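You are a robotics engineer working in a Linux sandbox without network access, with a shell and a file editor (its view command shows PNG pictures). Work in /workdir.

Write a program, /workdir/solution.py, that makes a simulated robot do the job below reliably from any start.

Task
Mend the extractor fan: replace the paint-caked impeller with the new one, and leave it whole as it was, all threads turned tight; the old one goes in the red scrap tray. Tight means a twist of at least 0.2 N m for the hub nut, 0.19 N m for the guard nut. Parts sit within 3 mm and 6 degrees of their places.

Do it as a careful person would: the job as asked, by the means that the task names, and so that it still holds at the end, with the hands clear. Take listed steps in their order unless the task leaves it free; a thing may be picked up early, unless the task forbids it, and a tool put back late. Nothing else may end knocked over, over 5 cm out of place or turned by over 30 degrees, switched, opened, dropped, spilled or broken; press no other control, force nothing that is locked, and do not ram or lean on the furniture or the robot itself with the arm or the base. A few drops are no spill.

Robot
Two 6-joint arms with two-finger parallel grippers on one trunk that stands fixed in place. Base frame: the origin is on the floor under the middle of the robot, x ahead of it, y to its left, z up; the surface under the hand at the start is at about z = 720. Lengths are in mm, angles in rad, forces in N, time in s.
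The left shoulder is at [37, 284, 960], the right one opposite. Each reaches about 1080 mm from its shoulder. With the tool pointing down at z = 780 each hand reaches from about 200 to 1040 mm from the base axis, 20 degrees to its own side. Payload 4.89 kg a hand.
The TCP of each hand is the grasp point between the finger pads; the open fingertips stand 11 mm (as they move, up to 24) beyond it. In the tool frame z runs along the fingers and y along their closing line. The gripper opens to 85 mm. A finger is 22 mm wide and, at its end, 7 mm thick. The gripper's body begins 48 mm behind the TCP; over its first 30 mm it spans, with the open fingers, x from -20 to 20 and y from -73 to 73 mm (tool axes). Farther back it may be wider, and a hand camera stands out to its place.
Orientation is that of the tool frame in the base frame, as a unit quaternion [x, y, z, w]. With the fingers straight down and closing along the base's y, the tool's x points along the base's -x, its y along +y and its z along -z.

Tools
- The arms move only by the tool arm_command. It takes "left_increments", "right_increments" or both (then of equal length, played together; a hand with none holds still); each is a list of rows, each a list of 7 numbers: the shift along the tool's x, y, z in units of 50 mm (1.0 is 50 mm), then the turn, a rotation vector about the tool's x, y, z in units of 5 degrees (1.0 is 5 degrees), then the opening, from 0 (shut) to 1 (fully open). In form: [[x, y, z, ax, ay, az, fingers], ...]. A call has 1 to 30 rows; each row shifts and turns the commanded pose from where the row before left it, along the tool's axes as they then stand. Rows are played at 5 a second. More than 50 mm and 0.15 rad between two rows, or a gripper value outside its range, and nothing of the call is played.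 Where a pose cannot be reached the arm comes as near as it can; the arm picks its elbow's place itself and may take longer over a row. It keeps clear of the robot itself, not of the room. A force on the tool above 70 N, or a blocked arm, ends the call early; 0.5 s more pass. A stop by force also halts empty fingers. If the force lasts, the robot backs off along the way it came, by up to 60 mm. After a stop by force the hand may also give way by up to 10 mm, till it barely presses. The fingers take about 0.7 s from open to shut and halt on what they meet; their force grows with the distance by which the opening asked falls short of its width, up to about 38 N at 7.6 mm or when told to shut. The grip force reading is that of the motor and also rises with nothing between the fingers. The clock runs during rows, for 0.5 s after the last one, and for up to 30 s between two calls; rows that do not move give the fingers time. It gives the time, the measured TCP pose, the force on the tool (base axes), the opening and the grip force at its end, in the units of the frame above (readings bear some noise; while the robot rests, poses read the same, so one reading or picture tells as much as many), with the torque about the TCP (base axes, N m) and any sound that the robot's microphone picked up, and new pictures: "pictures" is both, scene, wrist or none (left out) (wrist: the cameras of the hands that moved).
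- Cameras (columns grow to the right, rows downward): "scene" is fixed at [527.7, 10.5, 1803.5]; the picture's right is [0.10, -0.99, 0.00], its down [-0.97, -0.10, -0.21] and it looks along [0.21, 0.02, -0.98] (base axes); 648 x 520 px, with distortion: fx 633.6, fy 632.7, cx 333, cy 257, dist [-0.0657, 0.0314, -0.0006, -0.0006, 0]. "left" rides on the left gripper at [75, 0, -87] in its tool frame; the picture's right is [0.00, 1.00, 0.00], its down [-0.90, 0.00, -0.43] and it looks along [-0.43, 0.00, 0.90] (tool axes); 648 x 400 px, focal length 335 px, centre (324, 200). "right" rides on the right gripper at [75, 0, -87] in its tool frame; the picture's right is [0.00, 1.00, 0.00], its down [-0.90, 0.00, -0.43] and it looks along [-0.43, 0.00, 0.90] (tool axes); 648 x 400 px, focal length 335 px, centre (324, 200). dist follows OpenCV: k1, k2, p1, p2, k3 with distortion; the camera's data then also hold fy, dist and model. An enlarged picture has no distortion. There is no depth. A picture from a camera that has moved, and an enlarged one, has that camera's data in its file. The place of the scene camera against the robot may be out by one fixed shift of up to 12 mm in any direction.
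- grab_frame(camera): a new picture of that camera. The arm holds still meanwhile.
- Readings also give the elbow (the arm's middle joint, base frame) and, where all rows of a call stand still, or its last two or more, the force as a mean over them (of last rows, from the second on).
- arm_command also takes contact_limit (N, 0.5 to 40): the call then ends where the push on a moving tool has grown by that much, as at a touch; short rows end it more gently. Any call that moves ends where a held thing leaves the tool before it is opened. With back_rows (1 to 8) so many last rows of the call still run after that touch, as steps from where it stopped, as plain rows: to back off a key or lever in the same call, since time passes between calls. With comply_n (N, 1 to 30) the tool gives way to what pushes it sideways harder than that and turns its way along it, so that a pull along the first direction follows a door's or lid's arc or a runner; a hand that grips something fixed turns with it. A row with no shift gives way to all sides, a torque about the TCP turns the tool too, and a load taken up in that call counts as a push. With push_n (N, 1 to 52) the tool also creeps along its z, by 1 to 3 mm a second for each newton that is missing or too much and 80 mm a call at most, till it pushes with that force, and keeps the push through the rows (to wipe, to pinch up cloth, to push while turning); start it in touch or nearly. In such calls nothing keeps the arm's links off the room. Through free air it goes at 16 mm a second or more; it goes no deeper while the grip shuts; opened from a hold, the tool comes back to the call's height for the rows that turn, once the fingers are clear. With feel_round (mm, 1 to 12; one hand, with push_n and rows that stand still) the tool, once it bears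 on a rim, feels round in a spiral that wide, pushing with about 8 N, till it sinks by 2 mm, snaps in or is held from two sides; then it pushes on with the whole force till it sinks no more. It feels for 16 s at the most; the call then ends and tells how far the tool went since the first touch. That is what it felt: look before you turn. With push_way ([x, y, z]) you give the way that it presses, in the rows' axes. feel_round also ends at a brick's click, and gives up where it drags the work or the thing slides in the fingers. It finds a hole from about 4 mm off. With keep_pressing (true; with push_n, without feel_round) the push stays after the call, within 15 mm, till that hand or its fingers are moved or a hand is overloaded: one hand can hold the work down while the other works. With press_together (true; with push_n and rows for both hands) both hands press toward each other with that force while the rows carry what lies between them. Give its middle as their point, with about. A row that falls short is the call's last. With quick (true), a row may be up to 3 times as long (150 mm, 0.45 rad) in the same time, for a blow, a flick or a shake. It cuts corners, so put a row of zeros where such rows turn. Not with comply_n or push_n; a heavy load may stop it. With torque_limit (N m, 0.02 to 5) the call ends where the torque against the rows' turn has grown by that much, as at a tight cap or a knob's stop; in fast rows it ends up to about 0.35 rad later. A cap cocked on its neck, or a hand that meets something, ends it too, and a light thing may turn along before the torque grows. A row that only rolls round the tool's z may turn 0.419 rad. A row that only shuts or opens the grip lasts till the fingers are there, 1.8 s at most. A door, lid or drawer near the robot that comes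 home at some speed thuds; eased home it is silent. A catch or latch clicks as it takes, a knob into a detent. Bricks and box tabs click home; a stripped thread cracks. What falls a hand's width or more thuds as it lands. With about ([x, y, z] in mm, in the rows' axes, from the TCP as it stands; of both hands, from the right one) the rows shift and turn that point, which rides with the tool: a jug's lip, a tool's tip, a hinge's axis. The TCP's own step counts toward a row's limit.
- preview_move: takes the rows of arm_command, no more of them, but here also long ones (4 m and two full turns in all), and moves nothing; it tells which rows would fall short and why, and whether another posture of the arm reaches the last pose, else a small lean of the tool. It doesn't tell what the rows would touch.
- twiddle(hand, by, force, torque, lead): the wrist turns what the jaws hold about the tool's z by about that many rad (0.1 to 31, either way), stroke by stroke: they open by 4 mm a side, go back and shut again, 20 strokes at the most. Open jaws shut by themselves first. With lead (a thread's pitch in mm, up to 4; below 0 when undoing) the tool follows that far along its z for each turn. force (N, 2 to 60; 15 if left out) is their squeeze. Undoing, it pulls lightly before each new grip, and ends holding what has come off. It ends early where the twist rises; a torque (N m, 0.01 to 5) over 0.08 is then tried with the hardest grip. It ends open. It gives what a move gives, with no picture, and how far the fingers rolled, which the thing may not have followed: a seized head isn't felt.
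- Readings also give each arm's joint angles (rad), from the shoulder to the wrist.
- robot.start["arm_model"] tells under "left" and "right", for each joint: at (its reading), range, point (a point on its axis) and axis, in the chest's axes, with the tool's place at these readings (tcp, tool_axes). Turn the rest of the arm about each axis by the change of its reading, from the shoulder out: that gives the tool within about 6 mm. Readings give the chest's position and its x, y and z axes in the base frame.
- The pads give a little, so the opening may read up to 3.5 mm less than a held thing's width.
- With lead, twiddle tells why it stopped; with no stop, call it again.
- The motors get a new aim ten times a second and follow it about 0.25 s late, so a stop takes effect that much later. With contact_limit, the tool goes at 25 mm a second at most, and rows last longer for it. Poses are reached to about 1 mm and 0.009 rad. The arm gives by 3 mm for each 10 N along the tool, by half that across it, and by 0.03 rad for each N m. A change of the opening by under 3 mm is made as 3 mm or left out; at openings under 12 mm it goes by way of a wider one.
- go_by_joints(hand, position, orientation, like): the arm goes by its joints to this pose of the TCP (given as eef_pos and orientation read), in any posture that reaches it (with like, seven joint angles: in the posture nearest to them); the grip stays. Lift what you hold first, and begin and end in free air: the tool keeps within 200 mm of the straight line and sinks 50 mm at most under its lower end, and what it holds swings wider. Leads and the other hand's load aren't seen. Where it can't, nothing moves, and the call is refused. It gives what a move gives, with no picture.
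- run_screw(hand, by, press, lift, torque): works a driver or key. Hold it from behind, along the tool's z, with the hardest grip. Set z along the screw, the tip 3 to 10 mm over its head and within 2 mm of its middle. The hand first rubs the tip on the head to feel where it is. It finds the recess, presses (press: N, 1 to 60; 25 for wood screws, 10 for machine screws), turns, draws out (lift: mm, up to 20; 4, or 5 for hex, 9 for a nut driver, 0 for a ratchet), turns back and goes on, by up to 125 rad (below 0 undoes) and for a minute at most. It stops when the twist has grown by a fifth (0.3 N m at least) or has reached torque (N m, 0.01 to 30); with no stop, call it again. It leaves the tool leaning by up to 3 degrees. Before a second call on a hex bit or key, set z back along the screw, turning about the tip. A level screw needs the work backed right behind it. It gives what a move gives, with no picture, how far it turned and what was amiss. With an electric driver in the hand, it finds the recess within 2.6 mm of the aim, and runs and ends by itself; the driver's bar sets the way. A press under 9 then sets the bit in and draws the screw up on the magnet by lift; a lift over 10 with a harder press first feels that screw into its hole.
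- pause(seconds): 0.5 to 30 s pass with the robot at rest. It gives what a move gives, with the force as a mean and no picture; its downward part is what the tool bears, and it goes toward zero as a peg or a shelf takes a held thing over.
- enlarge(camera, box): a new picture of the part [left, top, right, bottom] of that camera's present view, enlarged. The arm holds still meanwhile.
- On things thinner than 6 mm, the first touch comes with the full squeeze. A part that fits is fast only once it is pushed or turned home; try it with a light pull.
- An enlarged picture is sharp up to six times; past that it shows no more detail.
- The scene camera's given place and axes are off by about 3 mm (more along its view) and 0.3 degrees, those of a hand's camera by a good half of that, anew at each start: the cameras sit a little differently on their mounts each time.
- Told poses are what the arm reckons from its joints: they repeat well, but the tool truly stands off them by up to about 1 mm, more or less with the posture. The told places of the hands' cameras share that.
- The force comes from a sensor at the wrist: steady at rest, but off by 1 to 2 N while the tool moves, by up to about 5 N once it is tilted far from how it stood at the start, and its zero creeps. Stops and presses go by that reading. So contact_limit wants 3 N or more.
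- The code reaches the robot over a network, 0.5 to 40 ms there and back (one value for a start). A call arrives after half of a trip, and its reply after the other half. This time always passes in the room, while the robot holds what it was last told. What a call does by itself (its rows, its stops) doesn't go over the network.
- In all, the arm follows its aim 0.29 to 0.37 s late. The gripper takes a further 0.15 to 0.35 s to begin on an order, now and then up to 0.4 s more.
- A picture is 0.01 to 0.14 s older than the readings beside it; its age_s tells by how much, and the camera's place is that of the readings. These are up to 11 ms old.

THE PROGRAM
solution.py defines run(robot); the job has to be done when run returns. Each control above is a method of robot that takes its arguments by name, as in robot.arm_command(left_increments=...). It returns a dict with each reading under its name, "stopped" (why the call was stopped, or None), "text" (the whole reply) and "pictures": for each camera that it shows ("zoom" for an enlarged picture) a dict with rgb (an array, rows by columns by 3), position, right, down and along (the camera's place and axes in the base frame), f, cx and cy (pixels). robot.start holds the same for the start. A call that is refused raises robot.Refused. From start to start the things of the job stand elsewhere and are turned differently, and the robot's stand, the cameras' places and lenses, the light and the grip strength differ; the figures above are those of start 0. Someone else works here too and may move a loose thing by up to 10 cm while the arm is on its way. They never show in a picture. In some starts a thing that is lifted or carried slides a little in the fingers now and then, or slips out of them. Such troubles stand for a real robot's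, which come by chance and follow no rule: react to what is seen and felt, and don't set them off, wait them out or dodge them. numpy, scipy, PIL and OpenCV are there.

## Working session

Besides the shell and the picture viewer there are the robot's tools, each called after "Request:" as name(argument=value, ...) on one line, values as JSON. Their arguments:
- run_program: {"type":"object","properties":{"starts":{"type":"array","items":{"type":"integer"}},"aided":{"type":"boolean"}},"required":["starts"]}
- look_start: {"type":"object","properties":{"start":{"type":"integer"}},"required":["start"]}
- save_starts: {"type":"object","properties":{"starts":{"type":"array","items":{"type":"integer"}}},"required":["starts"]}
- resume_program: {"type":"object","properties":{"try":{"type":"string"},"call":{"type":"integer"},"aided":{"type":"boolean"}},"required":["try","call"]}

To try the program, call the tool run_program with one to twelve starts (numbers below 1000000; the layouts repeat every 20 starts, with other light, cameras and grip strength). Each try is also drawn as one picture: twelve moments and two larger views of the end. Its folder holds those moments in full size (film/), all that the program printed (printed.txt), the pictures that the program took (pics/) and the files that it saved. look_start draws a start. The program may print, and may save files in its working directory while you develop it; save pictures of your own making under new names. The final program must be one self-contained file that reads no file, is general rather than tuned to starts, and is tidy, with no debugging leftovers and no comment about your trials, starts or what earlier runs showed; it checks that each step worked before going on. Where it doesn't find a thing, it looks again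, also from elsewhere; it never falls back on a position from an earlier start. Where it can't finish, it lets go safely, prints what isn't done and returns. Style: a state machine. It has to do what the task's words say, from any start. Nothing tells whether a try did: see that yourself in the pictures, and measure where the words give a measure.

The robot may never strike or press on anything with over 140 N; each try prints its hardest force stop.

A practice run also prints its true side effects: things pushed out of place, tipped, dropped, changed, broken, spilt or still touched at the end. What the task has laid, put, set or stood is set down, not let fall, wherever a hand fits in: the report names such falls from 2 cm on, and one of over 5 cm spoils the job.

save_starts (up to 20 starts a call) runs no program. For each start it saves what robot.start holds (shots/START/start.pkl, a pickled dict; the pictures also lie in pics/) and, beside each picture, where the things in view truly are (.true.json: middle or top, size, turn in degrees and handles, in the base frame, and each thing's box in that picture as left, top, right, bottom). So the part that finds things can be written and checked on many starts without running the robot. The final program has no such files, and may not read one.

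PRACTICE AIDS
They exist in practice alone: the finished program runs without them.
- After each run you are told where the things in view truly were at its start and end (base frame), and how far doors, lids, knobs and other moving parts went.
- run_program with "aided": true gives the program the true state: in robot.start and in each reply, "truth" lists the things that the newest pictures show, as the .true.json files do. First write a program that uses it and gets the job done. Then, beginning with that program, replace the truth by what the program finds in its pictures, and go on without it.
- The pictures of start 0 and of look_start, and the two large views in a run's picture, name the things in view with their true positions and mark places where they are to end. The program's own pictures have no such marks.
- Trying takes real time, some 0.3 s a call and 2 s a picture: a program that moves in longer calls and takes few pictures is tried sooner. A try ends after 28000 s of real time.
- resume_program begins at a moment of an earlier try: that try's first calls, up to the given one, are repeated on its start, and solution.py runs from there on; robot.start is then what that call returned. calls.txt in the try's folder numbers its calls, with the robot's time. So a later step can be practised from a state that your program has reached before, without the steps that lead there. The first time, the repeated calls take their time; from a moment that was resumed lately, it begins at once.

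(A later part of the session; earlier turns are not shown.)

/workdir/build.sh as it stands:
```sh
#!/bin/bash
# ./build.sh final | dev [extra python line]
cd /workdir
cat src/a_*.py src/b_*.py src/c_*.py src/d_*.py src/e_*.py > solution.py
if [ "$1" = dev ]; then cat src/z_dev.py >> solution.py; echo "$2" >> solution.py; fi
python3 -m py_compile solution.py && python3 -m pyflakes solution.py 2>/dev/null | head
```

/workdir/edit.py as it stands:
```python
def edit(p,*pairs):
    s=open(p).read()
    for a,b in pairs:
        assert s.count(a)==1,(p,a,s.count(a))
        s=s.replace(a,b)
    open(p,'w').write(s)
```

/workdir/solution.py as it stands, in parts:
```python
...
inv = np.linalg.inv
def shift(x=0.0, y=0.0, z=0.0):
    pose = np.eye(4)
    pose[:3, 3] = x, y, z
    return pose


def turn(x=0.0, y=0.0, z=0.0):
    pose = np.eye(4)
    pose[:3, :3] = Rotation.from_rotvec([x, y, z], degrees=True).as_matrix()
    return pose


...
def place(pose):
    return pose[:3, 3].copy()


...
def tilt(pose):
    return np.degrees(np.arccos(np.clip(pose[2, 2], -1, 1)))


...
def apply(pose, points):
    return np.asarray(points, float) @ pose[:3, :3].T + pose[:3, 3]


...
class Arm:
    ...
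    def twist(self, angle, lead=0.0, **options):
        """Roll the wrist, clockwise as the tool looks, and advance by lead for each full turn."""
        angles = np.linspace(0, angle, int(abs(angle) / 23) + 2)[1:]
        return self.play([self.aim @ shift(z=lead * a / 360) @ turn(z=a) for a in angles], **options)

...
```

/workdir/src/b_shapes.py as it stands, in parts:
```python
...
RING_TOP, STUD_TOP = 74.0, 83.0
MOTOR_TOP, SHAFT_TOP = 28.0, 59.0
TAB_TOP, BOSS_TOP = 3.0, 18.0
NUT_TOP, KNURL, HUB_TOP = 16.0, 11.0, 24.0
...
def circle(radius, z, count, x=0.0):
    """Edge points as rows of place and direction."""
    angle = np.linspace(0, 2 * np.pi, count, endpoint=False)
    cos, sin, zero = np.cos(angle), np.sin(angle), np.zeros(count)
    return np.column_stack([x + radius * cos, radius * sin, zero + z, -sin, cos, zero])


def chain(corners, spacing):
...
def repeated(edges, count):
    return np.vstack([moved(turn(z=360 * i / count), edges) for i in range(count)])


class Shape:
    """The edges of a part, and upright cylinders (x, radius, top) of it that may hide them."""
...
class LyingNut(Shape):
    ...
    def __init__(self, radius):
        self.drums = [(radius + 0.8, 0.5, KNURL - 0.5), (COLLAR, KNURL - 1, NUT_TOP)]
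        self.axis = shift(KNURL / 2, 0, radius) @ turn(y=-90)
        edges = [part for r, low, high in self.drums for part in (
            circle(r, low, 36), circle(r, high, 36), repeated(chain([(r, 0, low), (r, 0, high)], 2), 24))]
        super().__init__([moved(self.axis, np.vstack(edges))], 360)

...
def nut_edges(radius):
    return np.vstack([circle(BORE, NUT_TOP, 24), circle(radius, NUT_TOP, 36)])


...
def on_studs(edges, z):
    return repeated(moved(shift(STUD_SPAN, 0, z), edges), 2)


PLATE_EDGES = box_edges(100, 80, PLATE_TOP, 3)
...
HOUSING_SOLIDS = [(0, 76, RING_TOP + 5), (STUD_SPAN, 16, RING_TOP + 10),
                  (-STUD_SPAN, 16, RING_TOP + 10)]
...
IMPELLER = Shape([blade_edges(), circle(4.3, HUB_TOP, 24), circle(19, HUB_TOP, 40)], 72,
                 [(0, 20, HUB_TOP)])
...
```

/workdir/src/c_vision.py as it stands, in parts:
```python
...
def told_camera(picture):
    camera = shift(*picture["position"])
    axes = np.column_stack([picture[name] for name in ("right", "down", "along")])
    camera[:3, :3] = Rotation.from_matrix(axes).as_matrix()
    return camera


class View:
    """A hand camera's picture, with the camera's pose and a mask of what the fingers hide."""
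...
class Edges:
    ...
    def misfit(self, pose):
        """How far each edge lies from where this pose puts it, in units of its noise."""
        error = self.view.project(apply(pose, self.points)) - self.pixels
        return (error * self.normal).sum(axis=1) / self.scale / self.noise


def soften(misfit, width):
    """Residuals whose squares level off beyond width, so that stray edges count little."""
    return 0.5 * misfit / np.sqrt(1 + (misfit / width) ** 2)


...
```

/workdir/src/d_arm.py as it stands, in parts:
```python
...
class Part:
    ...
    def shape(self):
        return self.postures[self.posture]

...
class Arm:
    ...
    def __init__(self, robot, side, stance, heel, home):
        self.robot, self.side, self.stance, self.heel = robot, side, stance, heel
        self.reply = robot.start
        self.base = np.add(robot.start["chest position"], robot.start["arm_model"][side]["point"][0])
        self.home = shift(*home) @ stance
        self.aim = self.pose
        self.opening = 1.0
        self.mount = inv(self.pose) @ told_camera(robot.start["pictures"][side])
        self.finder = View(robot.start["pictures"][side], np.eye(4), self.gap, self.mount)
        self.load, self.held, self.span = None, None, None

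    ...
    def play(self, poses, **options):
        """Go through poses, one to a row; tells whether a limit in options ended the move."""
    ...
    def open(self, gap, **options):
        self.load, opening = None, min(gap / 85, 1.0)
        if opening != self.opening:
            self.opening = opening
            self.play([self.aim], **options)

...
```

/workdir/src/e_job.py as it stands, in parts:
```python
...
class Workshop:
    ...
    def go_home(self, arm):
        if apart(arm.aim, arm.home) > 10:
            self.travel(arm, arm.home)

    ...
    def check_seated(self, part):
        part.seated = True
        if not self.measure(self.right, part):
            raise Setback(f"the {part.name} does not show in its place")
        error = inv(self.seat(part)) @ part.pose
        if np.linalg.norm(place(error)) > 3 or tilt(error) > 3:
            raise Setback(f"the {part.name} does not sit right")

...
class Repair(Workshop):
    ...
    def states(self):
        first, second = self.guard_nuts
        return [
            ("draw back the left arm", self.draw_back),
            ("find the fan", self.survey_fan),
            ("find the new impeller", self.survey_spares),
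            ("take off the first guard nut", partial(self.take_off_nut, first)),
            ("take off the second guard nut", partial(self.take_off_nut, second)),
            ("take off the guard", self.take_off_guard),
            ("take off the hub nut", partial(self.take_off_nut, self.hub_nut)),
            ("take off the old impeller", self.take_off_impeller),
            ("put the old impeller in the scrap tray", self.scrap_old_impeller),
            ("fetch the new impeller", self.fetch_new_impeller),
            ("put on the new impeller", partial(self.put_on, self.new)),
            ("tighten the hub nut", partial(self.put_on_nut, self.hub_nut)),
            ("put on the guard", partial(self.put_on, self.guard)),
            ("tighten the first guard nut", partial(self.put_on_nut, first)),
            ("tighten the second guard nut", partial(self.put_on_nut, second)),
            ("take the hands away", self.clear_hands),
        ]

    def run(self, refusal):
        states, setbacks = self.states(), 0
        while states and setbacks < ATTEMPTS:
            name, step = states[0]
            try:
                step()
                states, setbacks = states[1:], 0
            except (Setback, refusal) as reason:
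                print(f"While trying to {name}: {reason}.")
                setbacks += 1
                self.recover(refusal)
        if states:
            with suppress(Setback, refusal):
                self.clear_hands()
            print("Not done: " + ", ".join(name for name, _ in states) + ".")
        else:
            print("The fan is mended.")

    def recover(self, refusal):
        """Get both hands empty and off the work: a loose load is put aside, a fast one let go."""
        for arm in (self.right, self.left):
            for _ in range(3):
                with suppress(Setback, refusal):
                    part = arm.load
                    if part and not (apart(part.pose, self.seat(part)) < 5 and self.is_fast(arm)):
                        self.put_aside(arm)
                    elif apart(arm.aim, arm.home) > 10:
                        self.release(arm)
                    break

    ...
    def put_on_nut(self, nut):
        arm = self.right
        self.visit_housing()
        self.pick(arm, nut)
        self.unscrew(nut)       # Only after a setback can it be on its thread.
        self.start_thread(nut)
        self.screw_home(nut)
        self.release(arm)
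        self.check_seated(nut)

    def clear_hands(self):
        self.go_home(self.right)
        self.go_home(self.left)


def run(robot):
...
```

View /workdir/runs/027_start57/film.png

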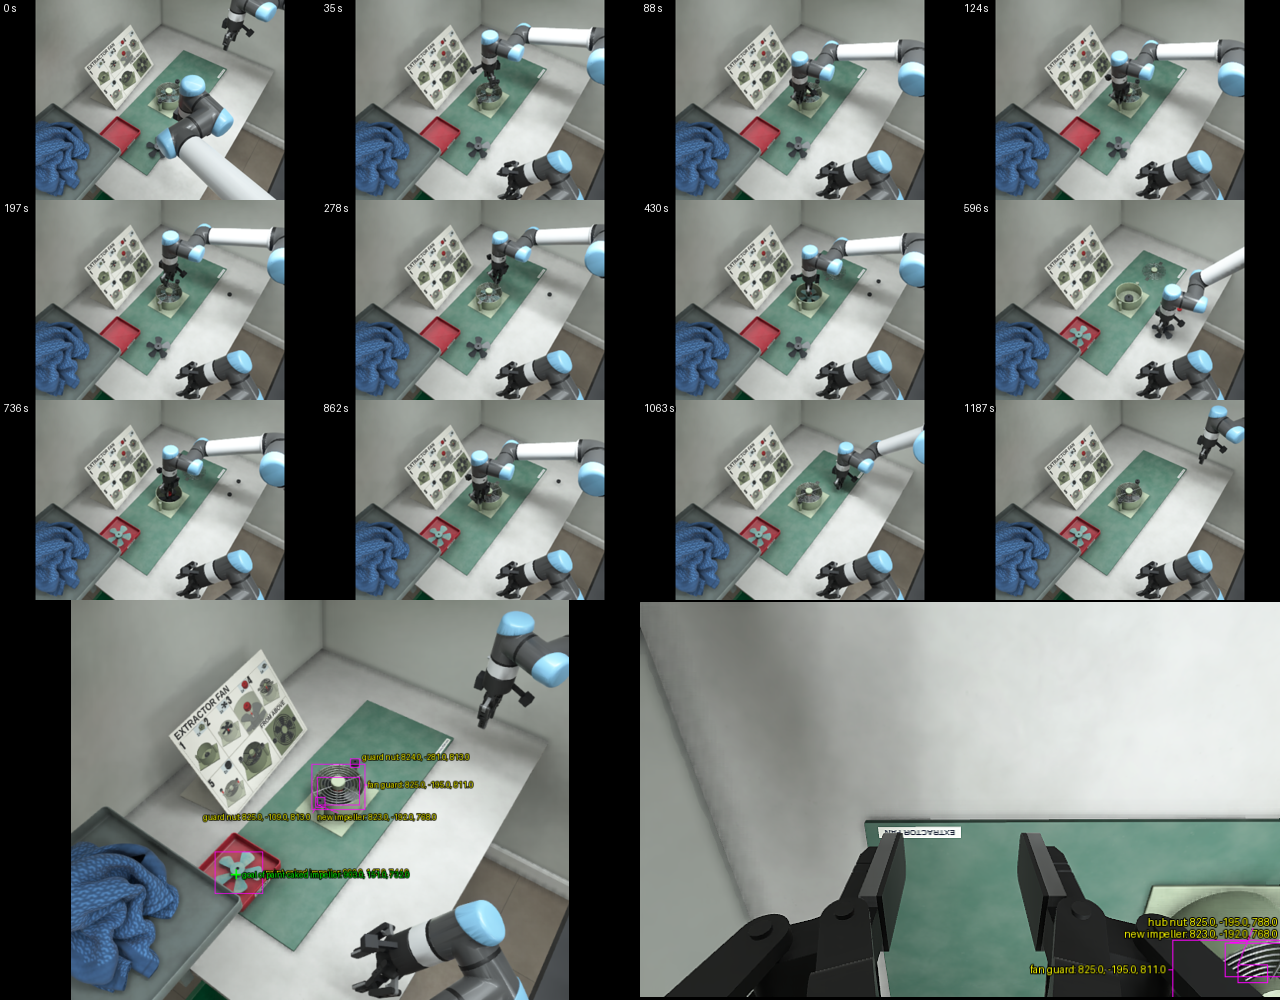

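```bash
cd /workdir; awk 'length>100 {print FILENAME":"FNR": "length": "$0}' src/[a-e]_*.py; grep -il "crack" runs/027_start*/calls.txt; head -20 runs/027_start57/calls.txt | cut -c1-200; grep -ho "sound[^;]*" runs/027_start*/calls.txt | sort | uniq -c | head; cat edit.py; python3 -m pyflakes --version; python3 -m pycodestyle --version
```

```text
src/b_shapes.py:63: 102:     """A nut on its side, collar towards -x. Only its outline shows well, which moves with the eye."""
src/b_shapes.py:69: 106:             circle(r, low, 36), circle(r, high, 36), repeated(chain([(r, 0, low), (r, 0, high)], 2), 24))]
src/b_shapes.py:76: 102:         inside = [(np.hypot(x, y) < r - 0.12) & (z > low) & (z < high) for r, low, high in self.drums]
src/b_shapes.py:118: 101: CLOSED_FAN = Shape([PLATE_EDGES, on_studs(nut_edges(12.0), RING_TOP + TAB_TOP)], 180, HOUSING_SOLIDS)
src/c_vision.py:179: 101:             return np.concatenate([soften(e.misfit(trial_pose), 2 * reach) for e in found] + [trial])
src/d_arm.py:36: 103:         return place(self.pose)[2] + self.top + self.shape.radius * np.sin(np.radians(tilt(self.pose)))
src/d_arm.py:43: 104:         return apply(pose, np.vstack([foot, foot + [0, 0, self.top / 2], edges / 2 + [0, 0, self.top]]))
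src/d_arm.py:55: 101:         self.base = np.add(robot.start["chest position"], robot.start["arm_model"][side]["point"][0])
src/d_arm.py:140: 101:         return self.play([self.aim @ shift(z=lead * a / 360) @ turn(z=a) for a in angles], **options)
src/e_job.py:38: 103:             Part(f"{name} impeller", [IMPELLER], HUB_TOP, width=38, depth=9.5, seat=shift(z=MOTOR_TOP),
src/e_job.py:187: 101:             fingers = [shift(*place(part.pose)) @ turn(z=yaw) @ shift(y=side * (part.width / 2 + 20))
src/e_job.py:303: 101:         """Let go, roll towards end by whole flats and grip again; gives the torque sensor's zero."""
src/e_job.py:413: 101:         """Find the fan, feel its height, and set the right camera true by looking from all round."""
1 5.2 s arm_command
2 8.6 s arm_command
3 9.6 s pause
4 9.6 s grab_frame
5 12.8 s arm_command
6 15.2 s arm_command
7 18.6 s arm_command
8 19.6 s arm_command
9 21.4 s arm_command
10 22.2 s arm_command
11 24.2 s arm_command
12 25.2 s pause
13 25.2 s grab_frame
14 26.2 s arm_command
15 27.8 s arm_command
16 28.8 s pause
17 28.8 s grab_frame
18 30.2 s arm_command
19 31.6 s arm_command
20 32.6 s pause
def edit(p,*pairs):
    s=open(p).read()
    for a,b in pairs:
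        assert s.count(a)==1,(p,a,s.count(a))
        s=s.replace(a,b)
    open(p,'w').write(s)
python3.13: No module named pyflakes
python3.13: No module named pycodestyle
```

```bash
cd /workdir; cp -r src src_027; python3 - <<'E'
from edit import edit
edit('src/b_shapes.py',
('''"""A nut on its side, collar towards -x. Only its outline shows well, which moves with the eye."""''',
 '''"""A nut on its side, collar towards -x. Only its outline shows, which moves with the eye."""'''),
('''        edges = [part for r, low, high in self.drums for part in (
            circle(r, low, 36), circle(r, high, 36), repeated(chain([(r, 0, low), (r, 0, high)], 2), 24))]
''','''        edges = []
        for r, low, high in self.drums:
            flank = chain([(r, 0, low), (r, 0, high)], 2)
            edges += [circle(r, low, 36), circle(r, high, 36), repeated(flank, 24)]
'''),
('''        inside = [(np.hypot(x, y) < r - 0.12) & (z > low) & (z < high) for r, low, high in self.drums]
''','''        out = np.hypot(x, y)
        inside = [(out < r - 0.12) & (z > low) & (z < high) for r, low, high in self.drums]
'''),
('''CLOSED_FAN = Shape([PLATE_EDGES, on_studs(nut_edges(12.0), RING_TOP + TAB_TOP)], 180, HOUSING_SOLIDS)
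''','''CLOSED_FAN = Shape([PLATE_EDGES, on_studs(nut_edges(12.0), RING_TOP + TAB_TOP)], 180,
                   HOUSING_SOLIDS)
'''))
edit('src/c_vision.py',
('''            return np.concatenate([soften(e.misfit(trial_pose), 2 * reach) for e in found] + [trial])
''','''            misfits = np.concatenate([edges.misfit(trial_pose) for edges in found])
            return np.append(soften(misfits, 2 * reach), trial)
'''))
edit('src/d_arm.py',
('''        return place(self.pose)[2] + self.top + self.shape.radius * np.sin(np.radians(tilt(self.pose)))
''','''        lean = self.shape.radius * np.sin(np.radians(tilt(self.pose)))
        return place(self.pose)[2] + self.top + lean
'''),
('''        return apply(pose, np.vstack([foot, foot + [0, 0, self.top / 2], edges / 2 + [0, 0, self.top]]))
''','''        up = np.array([0, 0, self.top])
        return apply(pose, np.vstack([foot, foot + up / 2, edges / 2 + up]))
'''),
('''        self.reply = robot.start
        self.base = np.add(robot.start["chest position"], robot.start["arm_model"][side]["point"][0])
''','''        self.reply = start = robot.start
        self.base = np.add(start["chest position"], start["arm_model"][side]["point"][0])
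'''),
('''        self.mount = inv(self.pose) @ told_camera(robot.start["pictures"][side])
        self.finder = View(robot.start["pictures"][side], np.eye(4), self.gap, self.mount)
''','''        self.mount = inv(self.pose) @ told_camera(start["pictures"][side])
        self.finder = View(start["pictures"][side], np.eye(4), self.gap, self.mount)
'''),
('''        return self.play([self.aim @ shift(z=lead * a / 360) @ turn(z=a) for a in angles], **options)
''','''        poses = [self.aim @ shift(z=lead * a / 360) @ turn(z=a) for a in angles]
        return self.play(poses, **options)
'''))
edit('src/e_job.py',
('''            Part(f"{name} impeller", [IMPELLER], HUB_TOP, width=38, depth=9.5, seat=shift(z=MOTOR_TOP),
                 peg=SHAFT_TOP, spot=(-260, 60), seated=name == "old") for name in ("old", "new"))
''','''            Part(f"{name} impeller", [IMPELLER], HUB_TOP, width=38, depth=9.5,
                 seat=shift(z=MOTOR_TOP), peg=SHAFT_TOP, spot=(-260, 60), seated=name == "old")
            for name in ("old", "new"))
'''),
('''            fingers = [shift(*place(part.pose)) @ turn(z=yaw) @ shift(y=side * (part.width / 2 + 20))
                       for side in (1, -1)]
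''','''            hand = shift(*place(part.pose)) @ turn(z=yaw)
            fingers = [hand @ shift(y=side * (part.width / 2 + 20)) for side in (1, -1)]
'''),
('''"""Let go, roll towards end by whole flats and grip again; gives the torque sensor's zero."""''',
 '''"""Let go, roll towards end by whole flats and grip again; gives the torque's zero."""'''),
('''"""Find the fan, feel its height, and set the right camera true by looking from all round."""''',
 '''"""Find the fan, feel its height, and set the right camera true by views from all round."""'''),
('''            ("take the hands away", self.clear_hands),
''',''''''),
('''        if states:
            with suppress(Setback, refusal):
                self.clear_hands()
            print("Not done: " + ", ".join(name for name, _ in states) + ".")
        else:
            print("The fan is mended.")
''','''        for arm in (self.right, self.left):
            with suppress(Setback, refusal):
                self.go_home(arm)
        if states:
            print("Not done: " + ", ".join(name for name, _ in states) + ".")
        else:
            print("The fan is mended.")
'''),
('''
    def clear_hands(self):
        self.go_home(self.right)
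        self.go_home(self.left)
''',''''''))
E
cat > unused.py <<'E'
import ast,collections,sys
src=open('solution.py').read(); t=ast.parse(src)
defs=set(); uses=collections.Counter()
for n in ast.walk(t):
    if isinstance(n,(ast.FunctionDef,ast.ClassDef)): defs.add(n.name)
    elif isinstance(n,ast.Name):
        if isinstance(n.ctx,ast.Store): defs.add(n.id)
        else: uses[n.id]+=1
    elif isinstance(n,ast.Attribute):
        if isinstance(n.ctx,ast.Store): defs.add(n.attr)
        else: uses[n.attr]+=1
    elif isinstance(n,ast.alias): defs.add((n.asname or n.name))
    elif isinstance(n,ast.arg): defs.add(n.arg)
print('unused:',sorted(d for d in defs if not uses[d]))
import builtins
print('undefined:',sorted({n.id for n in ast.walk(t) if isinstance(n,ast.Name) and n.id not in defs and not hasattr(builtins,n.id)}))
print('long:',[i+1 for i,l in enumerate(src.splitlines()) if len(l)>100])
E
./build.sh final; python3 unused.py; head -20 solution.py; wc solution.py
```

```text
unused: ['UPSIDE_DOWN', '_']
undefined: ['reason']
long: []
from contextlib import suppress
from dataclasses import dataclass
from functools import partial

import cv2
import numpy as np
from scipy.ndimage import maximum_filter1d
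from scipy.optimize import least_squares
from scipy.spatial.transform import Rotation

# ---------------------------------------------------------------------------------------------
# Geometry. Poses are 4 x 4 matrices; lengths are in mm and angles in degrees.
# ---------------------------------------------------------------------------------------------

inv = np.linalg.inv


def shift(x=0.0, y=0.0, z=0.0):
    pose = np.eye(4)
    pose[:3, 3] = x, y, z
 1126  5689 49558 solution.py
```

```bash
cd /workdir; python3 - <<'E'
from edit import edit
edit('src/e_job.py',
('''            ("tighten the second guard nut", partial(self.put_on_nut, second)),
''','''            ("tighten the second guard nut", partial(self.put_on_nut, second)),
            ("take the hands away", self.clear_hands),
'''),
('''        for arm in (self.right, self.left):
            with suppress(Setback, refusal):
                self.go_home(arm)
        if states:
            print("Not done''','''        if states:
            with suppress(Setback, refusal):
                self.clear_hands()
                states = states[:-1]
        if states:
            print("Not done'''),
('''        self.check_seated(nut)
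''','''        self.check_seated(nut)

    def clear_hands(self):
        self.go_home(self.right)
        self.go_home(self.left)
'''))
edit('src/a_geometry.py',('from contextlib import suppress\n','''"""Replace the impeller of the extractor fan.

The guard nuts, the guard, the hub nut and the old impeller come off in turn; the old impeller goes
into the scrap tray, and the fan is built up again round the new one. Parts are found by fitting
their edges in the hand cameras' pictures; seats and threads are checked by touch, pull and twist.
"""

from contextlib import suppress
'''))
E
./build.sh final; python3 unused.py; tail -5 solution.py; cp solution.py final_028.py
```

```text
unused: ['UPSIDE_DOWN', '_']
undefined: ['reason']
long: []
        self.go_home(self.left)


def run(robot):
    Repair(robot).run(robot.Refused)
```

Request:
run_program(starts=[67,68,69,70,71,72,73,74,75,76,77,78])

```text
start 67: the program ran to its end; ended at 1111 s after 690 calls; force stops 0; side effects: none; picture: runs/028_start67/film.png
truly, at the start (base frame, mm): new impeller middle [685.0, 230.0, 734.0], turned -98.0 degrees; fan guard middle [875.0, -145.0, 811.0], turned -90.0 degrees; hub nut middle [875.0, -145.0, 788.0], turned -90.0 degrees; guard nut middle [875.0, -59.0, 813.0], turned -90.0 degrees; guard nut middle [875.0, -231.0, 813.0], turned -90.0 degrees; paint-caked impeller middle [875.0, -148.0, 768.0], turned -90.0 degrees; fan scrap top [919.0, 84.0, 732.0], turned 46.0 degrees; red scrap tray middle [919.0, 84.0, 743.0], turned 46.0 degrees; fan housing middle [875.0, -145.0, 770.0], turned -90.0 degrees
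truly, at the end (base frame, mm): new impeller middle [875.0, -149.0, 768.0], turned -91.0 degrees; fan guard middle [875.0, -146.0, 811.0], turned -90.0 degrees; guard nut middle [875.0, -59.0, 813.0], turned 172.0 degrees; guard nut middle [875.0, -231.0, 813.0], turned 170.0 degrees; paint-caked impeller middle [919.0, 82.0, 744.0], turned -90.0 degrees; fan scrap top [919.0, 84.0, 732.0], turned 46.0 degrees
The fan is mended.

start 68: the program ran to its end; ended at 1107 s after 704 calls; force stops 0; side effects: none; picture: runs/028_start68/film.png
truly, at the start (base frame, mm): new impeller middle [719.0, 132.0, 740.0], turned -103.0 degrees; fan guard middle [825.0, -95.0, 811.0], turned -90.0 degrees; guard nut middle [825.0, -9.0, 813.0], turned -90.0 degrees; guard nut middle [825.0, -181.0, 813.0], turned -90.0 degrees; paint-caked impeller middle [825.0, -98.0, 768.0], turned -90.0 degrees; fan scrap top [903.0, 251.0, 732.0], turned -90.0 degrees; fan housing middle [825.0, -95.0, 770.0], turned -90.0 degrees; extractor fan board middle [825.0, -95.0, 724.0], turned -90.0 degrees
truly, at the end (base frame, mm): new impeller middle [824.0, -98.0, 768.0], turned -90.0 degrees; fan guard middle [825.0, -94.0, 811.0], turned -90.0 degrees; guard nut middle [825.0, -9.0, 813.0], turned -176.0 degrees; guard nut middle [825.0, -181.0, 813.0], turned 177.0 degrees; paint-caked impeller middle [904.0, 248.0, 744.0], turned -90.0 degrees; fan scrap top [903.0, 251.0, 732.0], turned -90.0 degrees
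The fan is mended.

start 69: the program ran to its end; ended at 1158 s after 723 calls; force stops 0; side effects: none; picture: runs/028_start69/film.png
truly, at the start (base frame, mm): new impeller middle [589.0, 271.0, 737.0], turned -140.0 degrees; fan guard middle [775.0, -95.0, 811.0], turned -90.0 degrees; hub nut middle [775.0, -95.0, 788.0], turned -90.0 degrees; guard nut middle [775.0, -9.0, 813.0], turned -90.0 degrees; guard nut middle [775.0, -181.0, 813.0], turned -90.0 degrees; paint-caked impeller middle [775.0, -98.0, 768.0], turned -90.0 degrees; fan scrap top [853.0, 251.0, 732.0], turned -90.0 degrees; fan housing middle [775.0, -95.0, 770.0], turned -90.0 degrees; extractor fan board middle [775.0, -95.0, 724.0], turned -90.0 degrees
truly, at the end (base frame, mm): new impeller middle [771.0, -96.0, 768.0], turned -162.0 degrees; fan guard middle [775.0, -95.0, 811.0], turned -90.0 degrees; guard nut middle [775.0, -9.0, 813.0], turned -180.0 degrees; guard nut middle [774.0, -181.0, 813.0], turned 176.0 degrees; paint-caked impeller middle [855.0, 248.0, 744.0], turned -90.0 degrees; fan scrap top [853.0, 251.0, 732.0], turned -90.0 degrees; red scrap tray middle [853.0, 251.0, 743.0], turned -90.0 degrees
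While trying to put on the new impeller: the fingers did not get round the new impeller.
The fan is mended.

start 70: the program ran to its end; ended at 1136 s after 687 calls; force stops 0; side effects: none; picture: runs/028_start70/film.png
truly, at the start (base frame, mm): new impeller middle [599.0, 243.0, 738.0], turned -130.0 degrees; fan guard middle [775.0, -145.0, 811.0], turned -90.0 degrees; hub nut middle [775.0, -145.0, 788.0], turned -90.0 degrees; guard nut middle [775.0, -59.0, 813.0], turned -90.0 degrees; guard nut middle [775.0, -231.0, 813.0], turned -90.0 degrees; paint-caked impeller middle [775.0, -148.0, 768.0], turned -90.0 degrees; fan scrap top [853.0, 201.0, 732.0], turned -90.0 degrees; fan housing middle [775.0, -145.0, 770.0], turned -90.0 degrees; extractor fan board middle [775.0, -145.0, 724.0], turned -90.0 degrees; red scrap tray middle [853.0, 201.0, 743.0], turned -90.0 degrees
truly, at the end (base frame, mm): new impeller middle [775.0, -148.0, 768.0], turned -90.0 degrees; fan guard middle [775.0, -144.0, 811.0], turned -90.0 degrees; guard nut middle [775.0, -59.0, 813.0], turned -178.0 degrees; guard nut middle [775.0, -231.0, 813.0], turned 177.0 degrees; paint-caked impeller middle [853.0, 198.0, 744.0], turned -89.0 degrees; fan scrap top [853.0, 201.0, 732.0], turned -90.0 degrees; red scrap tray middle [853.0, 201.0, 743.0], turned -90.0 degrees
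The fan is mended.

start 71: the program ran to its end; ended at 1162 s after 701 calls; force stops 0; side effects: none; picture: runs/028_start71/film.png
truly, at the start (base frame, mm): new impeller middle [614.0, 248.0, 740.0], turned -117.0 degrees; fan guard middle [775.0, -95.0, 811.0], turned -90.0 degrees; hub nut middle [775.0, -95.0, 788.0], turned -90.0 degrees; guard nut middle [775.0, -9.0, 813.0], turned -90.0 degrees; guard nut middle [775.0, -181.0, 813.0], turned -90.0 degrees; paint-caked impeller middle [775.0, -98.0, 768.0], turned -90.0 degrees; fan scrap top [853.0, 251.0, 732.0], turned -90.0 degrees; fan housing middle [775.0, -95.0, 770.0], turned -90.0 degrees; extractor fan board middle [775.0, -95.0, 724.0], turned -90.0 degrees; red scrap tray middle [853.0, 251.0, 743.0], turned -90.0 degrees
truly, at the end (base frame, mm): new impeller middle [774.0, -99.0, 768.0], turned -89.0 degrees; fan guard middle [775.0, -95.0, 811.0], turned -90.0 degrees; hub nut middle [775.0, -95.0, 788.0], turned -175.0 degrees; guard nut middle [775.0, -9.0, 813.0], turned -177.0 degrees; guard nut middle [775.0, -181.0, 813.0], turned 174.0 degrees; paint-caked impeller middle [854.0, 248.0, 744.0], turned -90.0 degrees; fan scrap top [853.0, 251.0, 732.0], turned -90.0 degrees; red scrap tray middle [853.0, 251.0, 743.0], turned -90.0 degrees
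The fan is mended.

start 72: the program ran to its end; ended at 1122 s after 694 calls; force stops 0; side effects: none; picture: runs/028_start72/film.png
truly, at the start (base frame, mm): new impeller middle [729.0, 241.0, 739.0], turned 10.0 degrees; fan guard middle [825.0, -195.0, 811.0], turned -90.0 degrees; hub nut middle [825.0, -195.0, 788.0], turned -90.0 degrees; guard nut middle [825.0, -109.0, 813.0], turned -90.0 degrees; guard nut middle [825.0, -281.0, 813.0], turned -90.0 degrees; paint-caked impeller middle [825.0, -198.0, 768.0], turned -90.0 degrees; fan scrap top [903.0, 151.0, 732.0], turned -90.0 degrees; red scrap tray middle [903.0, 151.0, 743.0], turned -90.0 degrees; fan housing middle [825.0, -195.0, 770.0], turned -90.0 degrees
truly, at the end (base frame, mm): new impeller middle [828.0, -196.0, 768.0], turned -18.0 degrees; fan guard middle [824.0, -195.0, 811.0], turned -90.0 degrees; hub nut middle [825.0, -195.0, 788.0], turned -177.0 degrees; guard nut middle [825.0, -109.0, 813.0], turned 158.0 degrees; guard nut middle [825.0, -281.0, 813.0], turned 170.0 degrees; paint-caked impeller middle [903.0, 147.0, 744.0], turned -90.0 degrees; fan scrap top [903.0, 151.0, 732.0], turned -90.0 degrees
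The fan is mended.

start 73: the program ran to its end; ended at 1133 s after 703 calls; force stops 0; side effects: none; picture: runs/028_start73/film.png
truly, at the start (base frame, mm): new impeller middle [689.0, 272.0, 740.0], turned -13.0 degrees; fan guard middle [825.0, -145.0, 811.0], turned -90.0 degrees; hub nut middle [825.0, -145.0, 788.0], turned -90.0 degrees; guard nut middle [825.0, -59.0, 813.0], turned -90.0 degrees; guard nut middle [825.0, -231.0, 813.0], turned -90.0 degrees; paint-caked impeller middle [825.0, -148.0, 768.0], turned -90.0 degrees; fan scrap top [903.0, 201.0, 732.0], turned -90.0 degrees; red scrap tray middle [903.0, 201.0, 743.0], turned -90.0 degrees; fan housing middle [825.0, -145.0, 770.0], turned -90.0 degrees; extractor fan board middle [825.0, -145.0, 724.0], turned -90.0 degrees
truly, at the end (base frame, mm): new impeller middle [828.0, -146.0, 768.0], turned -19.0 degrees; fan guard middle [825.0, -145.0, 811.0], turned -90.0 degrees; guard nut middle [825.0, -59.0, 813.0], turned -178.0 degrees; guard nut middle [825.0, -231.0, 813.0], turned 175.0 degrees; paint-caked impeller middle [903.0, 198.0, 744.0], turned -89.0 degrees; fan scrap top [903.0, 201.0, 732.0], turned -90.0 degrees
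The fan is mended.

start 74: the program ran to its end; ended at 1124 s after 691 calls; force stops 0; side effects: none; picture: runs/028_start74/film.png
truly, at the start (base frame, mm): new impeller middle [646.0, 202.0, 738.0], turned -51.0 degrees; fan guard middle [825.0, -95.0, 811.0], turned -90.0 degrees; hub nut middle [825.0, -95.0, 788.0], turned -90.0 degrees; guard nut middle [825.0, -9.0, 813.0], turned -90.0 degrees; guard nut middle [825.0, -181.0, 813.0], turned -90.0 degrees; paint-caked impeller middle [825.0, -98.0, 768.0], turned -90.0 degrees; fan scrap top [903.0, 251.0, 732.0], turned -90.0 degrees; red scrap tray middle [903.0, 251.0, 743.0], turned -90.0 degrees
truly, at the end (base frame, mm): new impeller middle [828.0, -96.0, 768.0], turned -18.0 degrees; fan guard middle [825.0, -95.0, 811.0], turned -90.0 degrees; hub nut middle [825.0, -95.0, 788.0], turned -147.0 degrees; guard nut middle [825.0, -9.0, 813.0], turned -174.0 degrees; guard nut middle [825.0, -181.0, 813.0], turned 145.0 degrees; paint-caked impeller middle [904.0, 247.0, 744.0], turned -90.0 degrees; fan scrap top [903.0, 251.0, 732.0], turned -90.0 degrees
The fan is mended.

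start 75: the program ran to its end; ended at 1155 s after 722 calls; force stops 0; side effects: none; picture: runs/028_start75/film.png
truly, at the start (base frame, mm): new impeller middle [702.0, 300.0, 740.0], turned -99.0 degrees; fan guard middle [825.0, -95.0, 811.0], turned -90.0 degrees; hub nut middle [825.0, -95.0, 788.0], turned -90.0 degrees; guard nut middle [825.0, -9.0, 813.0], turned -90.0 degrees; guard nut middle [825.0, -181.0, 813.0], turned -90.0 degrees; paint-caked impeller middle [825.0, -98.0, 768.0], turned -90.0 degrees; fan scrap top [903.0, 251.0, 732.0], turned -90.0 degrees; fan housing middle [825.0, -95.0, 770.0], turned -90.0 degrees; red scrap tray middle [903.0, 251.0, 743.0], turned -90.0 degrees; extractor fan board middle [825.0, -95.0, 724.0], turned -90.0 degrees
truly, at the end (base frame, mm): new impeller middle [825.0, -98.0, 768.0], turned -90.0 degrees; fan guard middle [824.0, -95.0, 811.0], turned -90.0 degrees; guard nut middle [825.0, -9.0, 813.0], turned -162.0 degrees; guard nut middle [825.0, -181.0, 813.0], turned 156.0 degrees; paint-caked impeller middle [904.0, 249.0, 744.0], turned -89.0 degrees; fan scrap top [903.0, 251.0, 732.0], turned -90.0 degrees
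While trying to tighten the second guard nut: the second guard nut slipped out of the fingers.
The fan is mended.

start 76: the program ran to its end; ended at 1099 s after 689 calls; force stops 0; side effects: none; picture: runs/028_start76/film.png
truly, at the start (base frame, mm): new impeller middle [722.0, 247.0, 740.0], turned -17.0 degrees; fan guard middle [825.0, -145.0, 811.0], turned -90.0 degrees; hub nut middle [825.0, -145.0, 788.0], turned -90.0 degrees; guard nut middle [825.0, -59.0, 813.0], turned -90.0 degrees; guard nut middle [825.0, -231.0, 813.0], turned -90.0 degrees; paint-caked impeller middle [825.0, -148.0, 768.0], turned -90.0 degrees; fan scrap top [903.0, 201.0, 732.0], turned -90.0 degrees; red scrap tray middle [903.0, 201.0, 743.0], turned -90.0 degrees; fan housing middle [825.0, -145.0, 770.0], turned -90.0 degrees
truly, at the end (base frame, mm): new impeller middle [828.0, -146.0, 768.0], turned -21.0 degrees; fan guard middle [826.0, -145.0, 811.0], turned -90.0 degrees; guard nut middle [825.0, -59.0, 813.0], turned -160.0 degrees; guard nut middle [825.0, -231.0, 813.0], turned 147.0 degrees; paint-caked impeller middle [903.0, 197.0, 744.0], turned -84.0 degrees; fan scrap top [903.0, 201.0, 732.0], turned -90.0 degrees
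The fan is mended.

start 77: the program ran to its end; ended at 1137 s after 696 calls; force stops 0; side effects: none; picture: runs/028_start77/film.png
truly, at the start (base frame, mm): new impeller middle [695.0, 90.0, 740.0], turned 159.0 degrees; fan guard middle [825.0, -195.0, 811.0], turned -90.0 degrees; hub nut middle [825.0, -195.0, 788.0], turned -90.0 degrees; guard nut middle [825.0, -109.0, 813.0], turned -90.0 degrees; guard nut middle [825.0, -281.0, 813.0], turned -90.0 degrees; paint-caked impeller middle [825.0, -198.0, 768.0], turned -90.0 degrees; fan scrap top [903.0, 151.0, 732.0], turned -90.0 degrees; fan housing middle [825.0, -195.0, 770.0], turned -90.0 degrees; extractor fan board middle [825.0, -195.0, 724.0], turned -90.0 degrees; red scrap tray middle [903.0, 151.0, 743.0], turned -90.0 degrees
truly, at the end (base frame, mm): new impeller middle [823.0, -193.0, 768.0], turned 126.0 degrees; fan guard middle [825.0, -196.0, 811.0], turned -90.0 degrees; hub nut middle [825.0, -195.0, 788.0], turned 179.0 degrees; guard nut middle [825.0, -109.0, 813.0], turned -178.0 degrees; guard nut middle [825.0, -281.0, 813.0], turned -178.0 degrees; paint-caked impeller middle [904.0, 147.0, 744.0], turned -89.0 degrees; fan scrap top [903.0, 151.0, 732.0], turned -90.0 degrees
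The fan is mended.

start 78: the program ran to its end; ended at 1124 s after 697 calls; force stops 0; side effects: none; picture: runs/028_start78/film.png
truly, at the start (base frame, mm): new impeller middle [601.0, 230.0, 738.0], turned 93.0 degrees; fan guard middle [775.0, -145.0, 811.0], turned -90.0 degrees; guard nut middle [775.0, -59.0, 813.0], turned -90.0 degrees; guard nut middle [775.0, -231.0, 813.0], turned -90.0 degrees; paint-caked impeller middle [775.0, -148.0, 768.0], turned -90.0 degrees; fan scrap top [853.0, 201.0, 732.0], turned -90.0 degrees; red scrap tray middle [853.0, 201.0, 743.0], turned -90.0 degrees; fan housing middle [775.0, -145.0, 770.0], turned -90.0 degrees; extractor fan board middle [775.0, -145.0, 724.0], turned -90.0 degrees
truly, at the end (base frame, mm): new impeller middle [773.0, -142.0, 768.0], turned 126.0 degrees; fan guard middle [775.0, -145.0, 811.0], turned -90.0 degrees; guard nut middle [775.0, -59.0, 813.0], turned -177.0 degrees; guard nut middle [775.0, -231.0, 813.0], turned 173.0 degrees; paint-caked impeller middle [854.0, 196.0, 744.0], turned -90.0 degrees; fan scrap top [853.0, 201.0, 732.0], turned -90.0 degrees; red scrap tray middle [853.0, 201.0, 743.0], turned -90.0 degrees
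The fan is mended.
```

```bash
cd /workdir; python3 - <<'E'
import cv2,numpy as np,glob
ims=[]
for s in range(67,79):
    im=cv2.imread(f'runs/028_start{s}/film.png')[600:1000,70:570].copy()
    cv2.putText(im,str(s),(5,25),0,0.9,(0,0,255),2); ims.append(im)
cv2.imwrite('my/end028.png',np.vstack([np.hstack(ims[i:i+4]) for i in (0,4,8)]))
E
for s in 57 61 62; do awk '/STATE tighten the first guard/{p=1} /STATE tighten the second/{p=0} p' runs/027_start$s/log.txt | grep -E "T guard nut|tighten<|roll_to<screw|release|open<" | tail -32 | sed -E 's/ n[0-9]+ \[.*Tz/ Tz/' | cut -c1-110; echo ------; done
```

```text
  #561 r open<shut_on               t=873.3 Tz 0.04 gap 25.7 j6 -158 
  #562 r roll_to<screw_home         t=877.1 Tz 0.03 gap 25.7 j6 158 
            T guard nut0 (825.0, -109.0, 816.0, 25.0, 0)
  #563 r open<regrip                t=878.3 Tz 0.02 gap 39.3 j6 158 
  #566 r open<shut_on               t=883.7 Tz 0.04 gap 25.7 j6 -158 
  #567 r roll_to<screw_home         t=887.5 Tz 0.04 gap 25.1 j6 158 
            T guard nut0 (825.0, -109.0, 815.0, 68.0, 0)
  #568 r open<regrip                t=888.7 Tz 0.01 gap 39.3 j6 158 
  #571 r open<shut_on               t=894.2 Tz 0.04 gap 25.1 j6 -158 
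  #572 r roll_to<screw_home         t=898.0 Tz 0.04 gap 25.1 j6 158 
            T guard nut0 (825.0, -109.0, 815.0, 112.0, 0)
  #573 r open<regrip                t=899.4 Tz 0.02 gap 39.3 j6 158 
  #576 r open<shut_on               t=905.0 Tz 0.02 gap 25.1 j6 -157 
  #577 r roll_to<screw_home         t=908.8 Tz 0.07 gap 25.1 j6 158 
            T guard nut0 (825.0, -109.0, 814.0, 157.0, 0)
  #578 r open<regrip                t=909.8 Tz 0.02 gap 38.9 j6 158 
  #581 r open<shut_on               t=915.3 Tz 0.05 gap 25.1 j6 -158 
  #582 r roll_to<screw_home         t=919.0 Tz -0.23 gap 24.1 j6 124 stopped in row 14 (right hand): the torqu
            T guard nut0 (825.0, -109.0, 813.0, -133.0, 0)
  #583 r open<regrip                t=920.2 Tz 0.02 gap 39.3 j6 124 
  #586 r open<shut_on               t=925.2 Tz 0.0 gap 24.1 j6 -146 
  #587 r tighten<screw_home         t=926.0 Tz 0.29 gap 24.1 j6 -143 
            T guard nut0 (825.0, -109.0, 813.0, -137.0, 0)
  #588 r tighten<screw_home         t=926.8 Tz 0.31 gap 24.1 j6 -139 
            T guard nut0 (825.0, -109.0, 813.0, -140.0, 0)
  #589 r tighten<screw_home         t=927.5 Tz 0.38 gap 24.1 j6 -135 
            T guard nut0 (825.0, -109.0, 813.0, -144.0, 0)
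  #590 r tighten<screw_home         t=928.3 Tz 0.47 gap 24.1 j6 -131 
            T guard nut0 (825.0, -109.0, 813.0, -148.0, 0)
  #591 r open<release               t=929.5 Tz 0.02 gap 45.2 j6 -130 
  #592 r release<put_on_nut         t=930.3 Tz 0.03 gap 45.2 j6 -130 
  #593 r open<measure               t=931.1 Tz 0.03 gap 45.2 j6 -130 
------
  #583 r open<shut_on               t=924.2 Tz 0.0 gap 26.0 j6 -158 
  #584 r roll_to<screw_home         t=927.9 Tz -0.09 gap 26.0 j6 122 stopped in row 14 (right hand): the torqu
            T guard nut0 (825.0, 41.0, 813.0, -145.0, 0)
  #585 r open<regrip                t=929.1 Tz 0.0 gap 38.8 j6 122 
  #588 r open<shut_on               t=934.3 Tz 0.01 gap 26.0 j6 -148 
  #589 r tighten<screw_home         t=935.1 Tz 0.1 gap 26.0 j6 -145 
            T guard nut0 (825.0, 41.0, 813.0, -149.0, 0)
  #590 r tighten<screw_home         t=935.9 Tz 0.16 gap 26.0 j6 -141 
            T guard nut0 (825.0, 41.0, 813.0, -153.0, 0)
  #591 r tighten<screw_home         t=936.7 Tz 0.19 gap 26.0 j6 -137 
            T guard nut0 (825.0, 41.0, 813.0, -157.0, 0)
  #592 r tighten<screw_home         t=937.5 Tz 0.24 gap 26.0 j6 -133 
            T guard nut0 (825.0, 41.0, 813.0, -160.0, 0)
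  #593 r tighten<screw_home         t=938.3 Tz 0.31 gap 26.0 j6 -129 
            T guard nut0 (825.0, 41.0, 813.0, -164.0, 0)
  #594 r tighten<screw_home         t=939.1 Tz 0.29 gap 26.0 j6 -125 
            T guard nut0 (825.0, 41.0, 813.0, -167.0, 0)
  #595 r tighten<screw_home         t=939.9 Tz 0.26 gap 26.0 j6 -121 
  #596 r tighten<screw_home         t=940.6 Tz 0.22 gap 25.6 j6 -117 
  #597 r tighten<screw_home         t=941.6 Tz 0.15 gap 25.2 j6 -113 
  #598 r tighten<screw_home         t=942.5 Tz 0.06 gap 24.8 j6 -109 
  #599 r tighten<screw_home         t=943.2 Tz 0.11 gap 24.4 j6 -105 
  #600 r tighten<screw_home         t=944.0 Tz 0.36 gap 23.9 j6 -101 
            T guard nut0 (825.0, 41.0, 813.0, -169.0, 0)
  #601 r tighten<screw_home         t=944.8 Tz 0.42 gap 23.9 j6 -97 
            T guard nut0 (825.0, 41.0, 813.0, -172.0, 0)
  #602 r tighten<screw_home         t=945.6 Tz 0.47 gap 23.9 j6 -93 
            T guard nut0 (825.0, 41.0, 813.0, -175.0, 0)
  #603 r open<release               t=946.8 Tz 0.0 gap 45.2 j6 -92 
            T guard nut0 (825.0, 41.0, 813.0, -176.0, 0)
  #604 r release<put_on_nut         t=947.6 Tz -0.01 gap 45.2 j6 -92 
  #605 r open<measure               t=948.4 Tz -0.02 gap 45.2 j6 -92 
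------
  #614 r open<regrip                t=1008.8 Tz -0.01 gap 39.2 j6 157 
  #617 r open<shut_on               t=1014.7 Tz -0.03 gap 25.6 j6 -158 
  #618 r roll_to<screw_home         t=1018.4 Tz -0.03 gap 24.1 j6 125 stopped in row 14 (right hand): the torq
            T guard nut0 (825.0, -9.0, 813.0, -174.0, 0)
  #619 r open<regrip                t=1019.7 Tz -0.01 gap 39.2 j6 123 
            T guard nut0 (825.0, -9.0, 813.0, -172.0, 0)
  #622 r open<shut_on               t=1025.0 Tz 0.0 gap 24.1 j6 -147 
  #623 r tighten<screw_home         t=1025.9 Tz 0.05 gap 24.1 j6 -143 
            T guard nut0 (825.0, -9.0, 813.0, -176.0, 0)
  #624 r tighten<screw_home         t=1026.8 Tz 0.05 gap 24.1 j6 -139 
            T guard nut0 (825.0, -9.0, 813.0, -180.0, 0)
  #625 r tighten<screw_home         t=1027.7 Tz 0.05 gap 24.1 j6 -135 
            T guard nut0 (825.0, -9.0, 813.0, 176.0, 0)
  #626 r tighten<screw_home         t=1028.6 Tz 0.09 gap 24.1 j6 -131 
            T guard nut0 (825.0, -9.0, 813.0, 173.0, 0)
  #627 r tighten<screw_home         t=1029.5 Tz 0.15 gap 24.1 j6 -127 
            T guard nut0 (825.0, -9.0, 813.0, 169.0, 0)
  #628 r tighten<screw_home         t=1030.4 Tz 0.14 gap 24.1 j6 -123 
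            T guard nut0 (825.0, -9.0, 813.0, 165.0, 0)
  #629 r tighten<screw_home         t=1031.3 Tz 0.14 gap 24.1 j6 -120 
            T guard nut0 (825.0, -9.0, 813.0, 161.0, 0)
  #630 r tighten<screw_home         t=1032.2 Tz 0.28 gap 24.1 j6 -115 
            T guard nut0 (825.0, -9.0, 813.0, 157.0, 0)
  #631 r tighten<screw_home         t=1033.0 Tz 0.32 gap 24.1 j6 -112 
            T guard nut0 (825.0, -9.0, 813.0, 154.0, 0)
  #632 r tighten<screw_home         t=1033.9 Tz 0.36 gap 24.1 j6 -107 
            T guard nut0 (825.0, -9.0, 813.0, 150.0, 0)
  #633 r tighten<screw_home         t=1034.8 Tz 0.37 gap 24.1 j6 -104 
            T guard nut0 (825.0, -9.0, 813.0, 146.0, 0)
  #634 r open<release               t=1036.1 Tz -0.01 gap 45.4 j6 -103 
  #635 r release<put_on_nut         t=1037.0 Tz -0.03 gap 45.4 j6 -103 
  #636 r open<measure               t=1037.9 Tz -0.02 gap 45.4 j6 -103 
------
```

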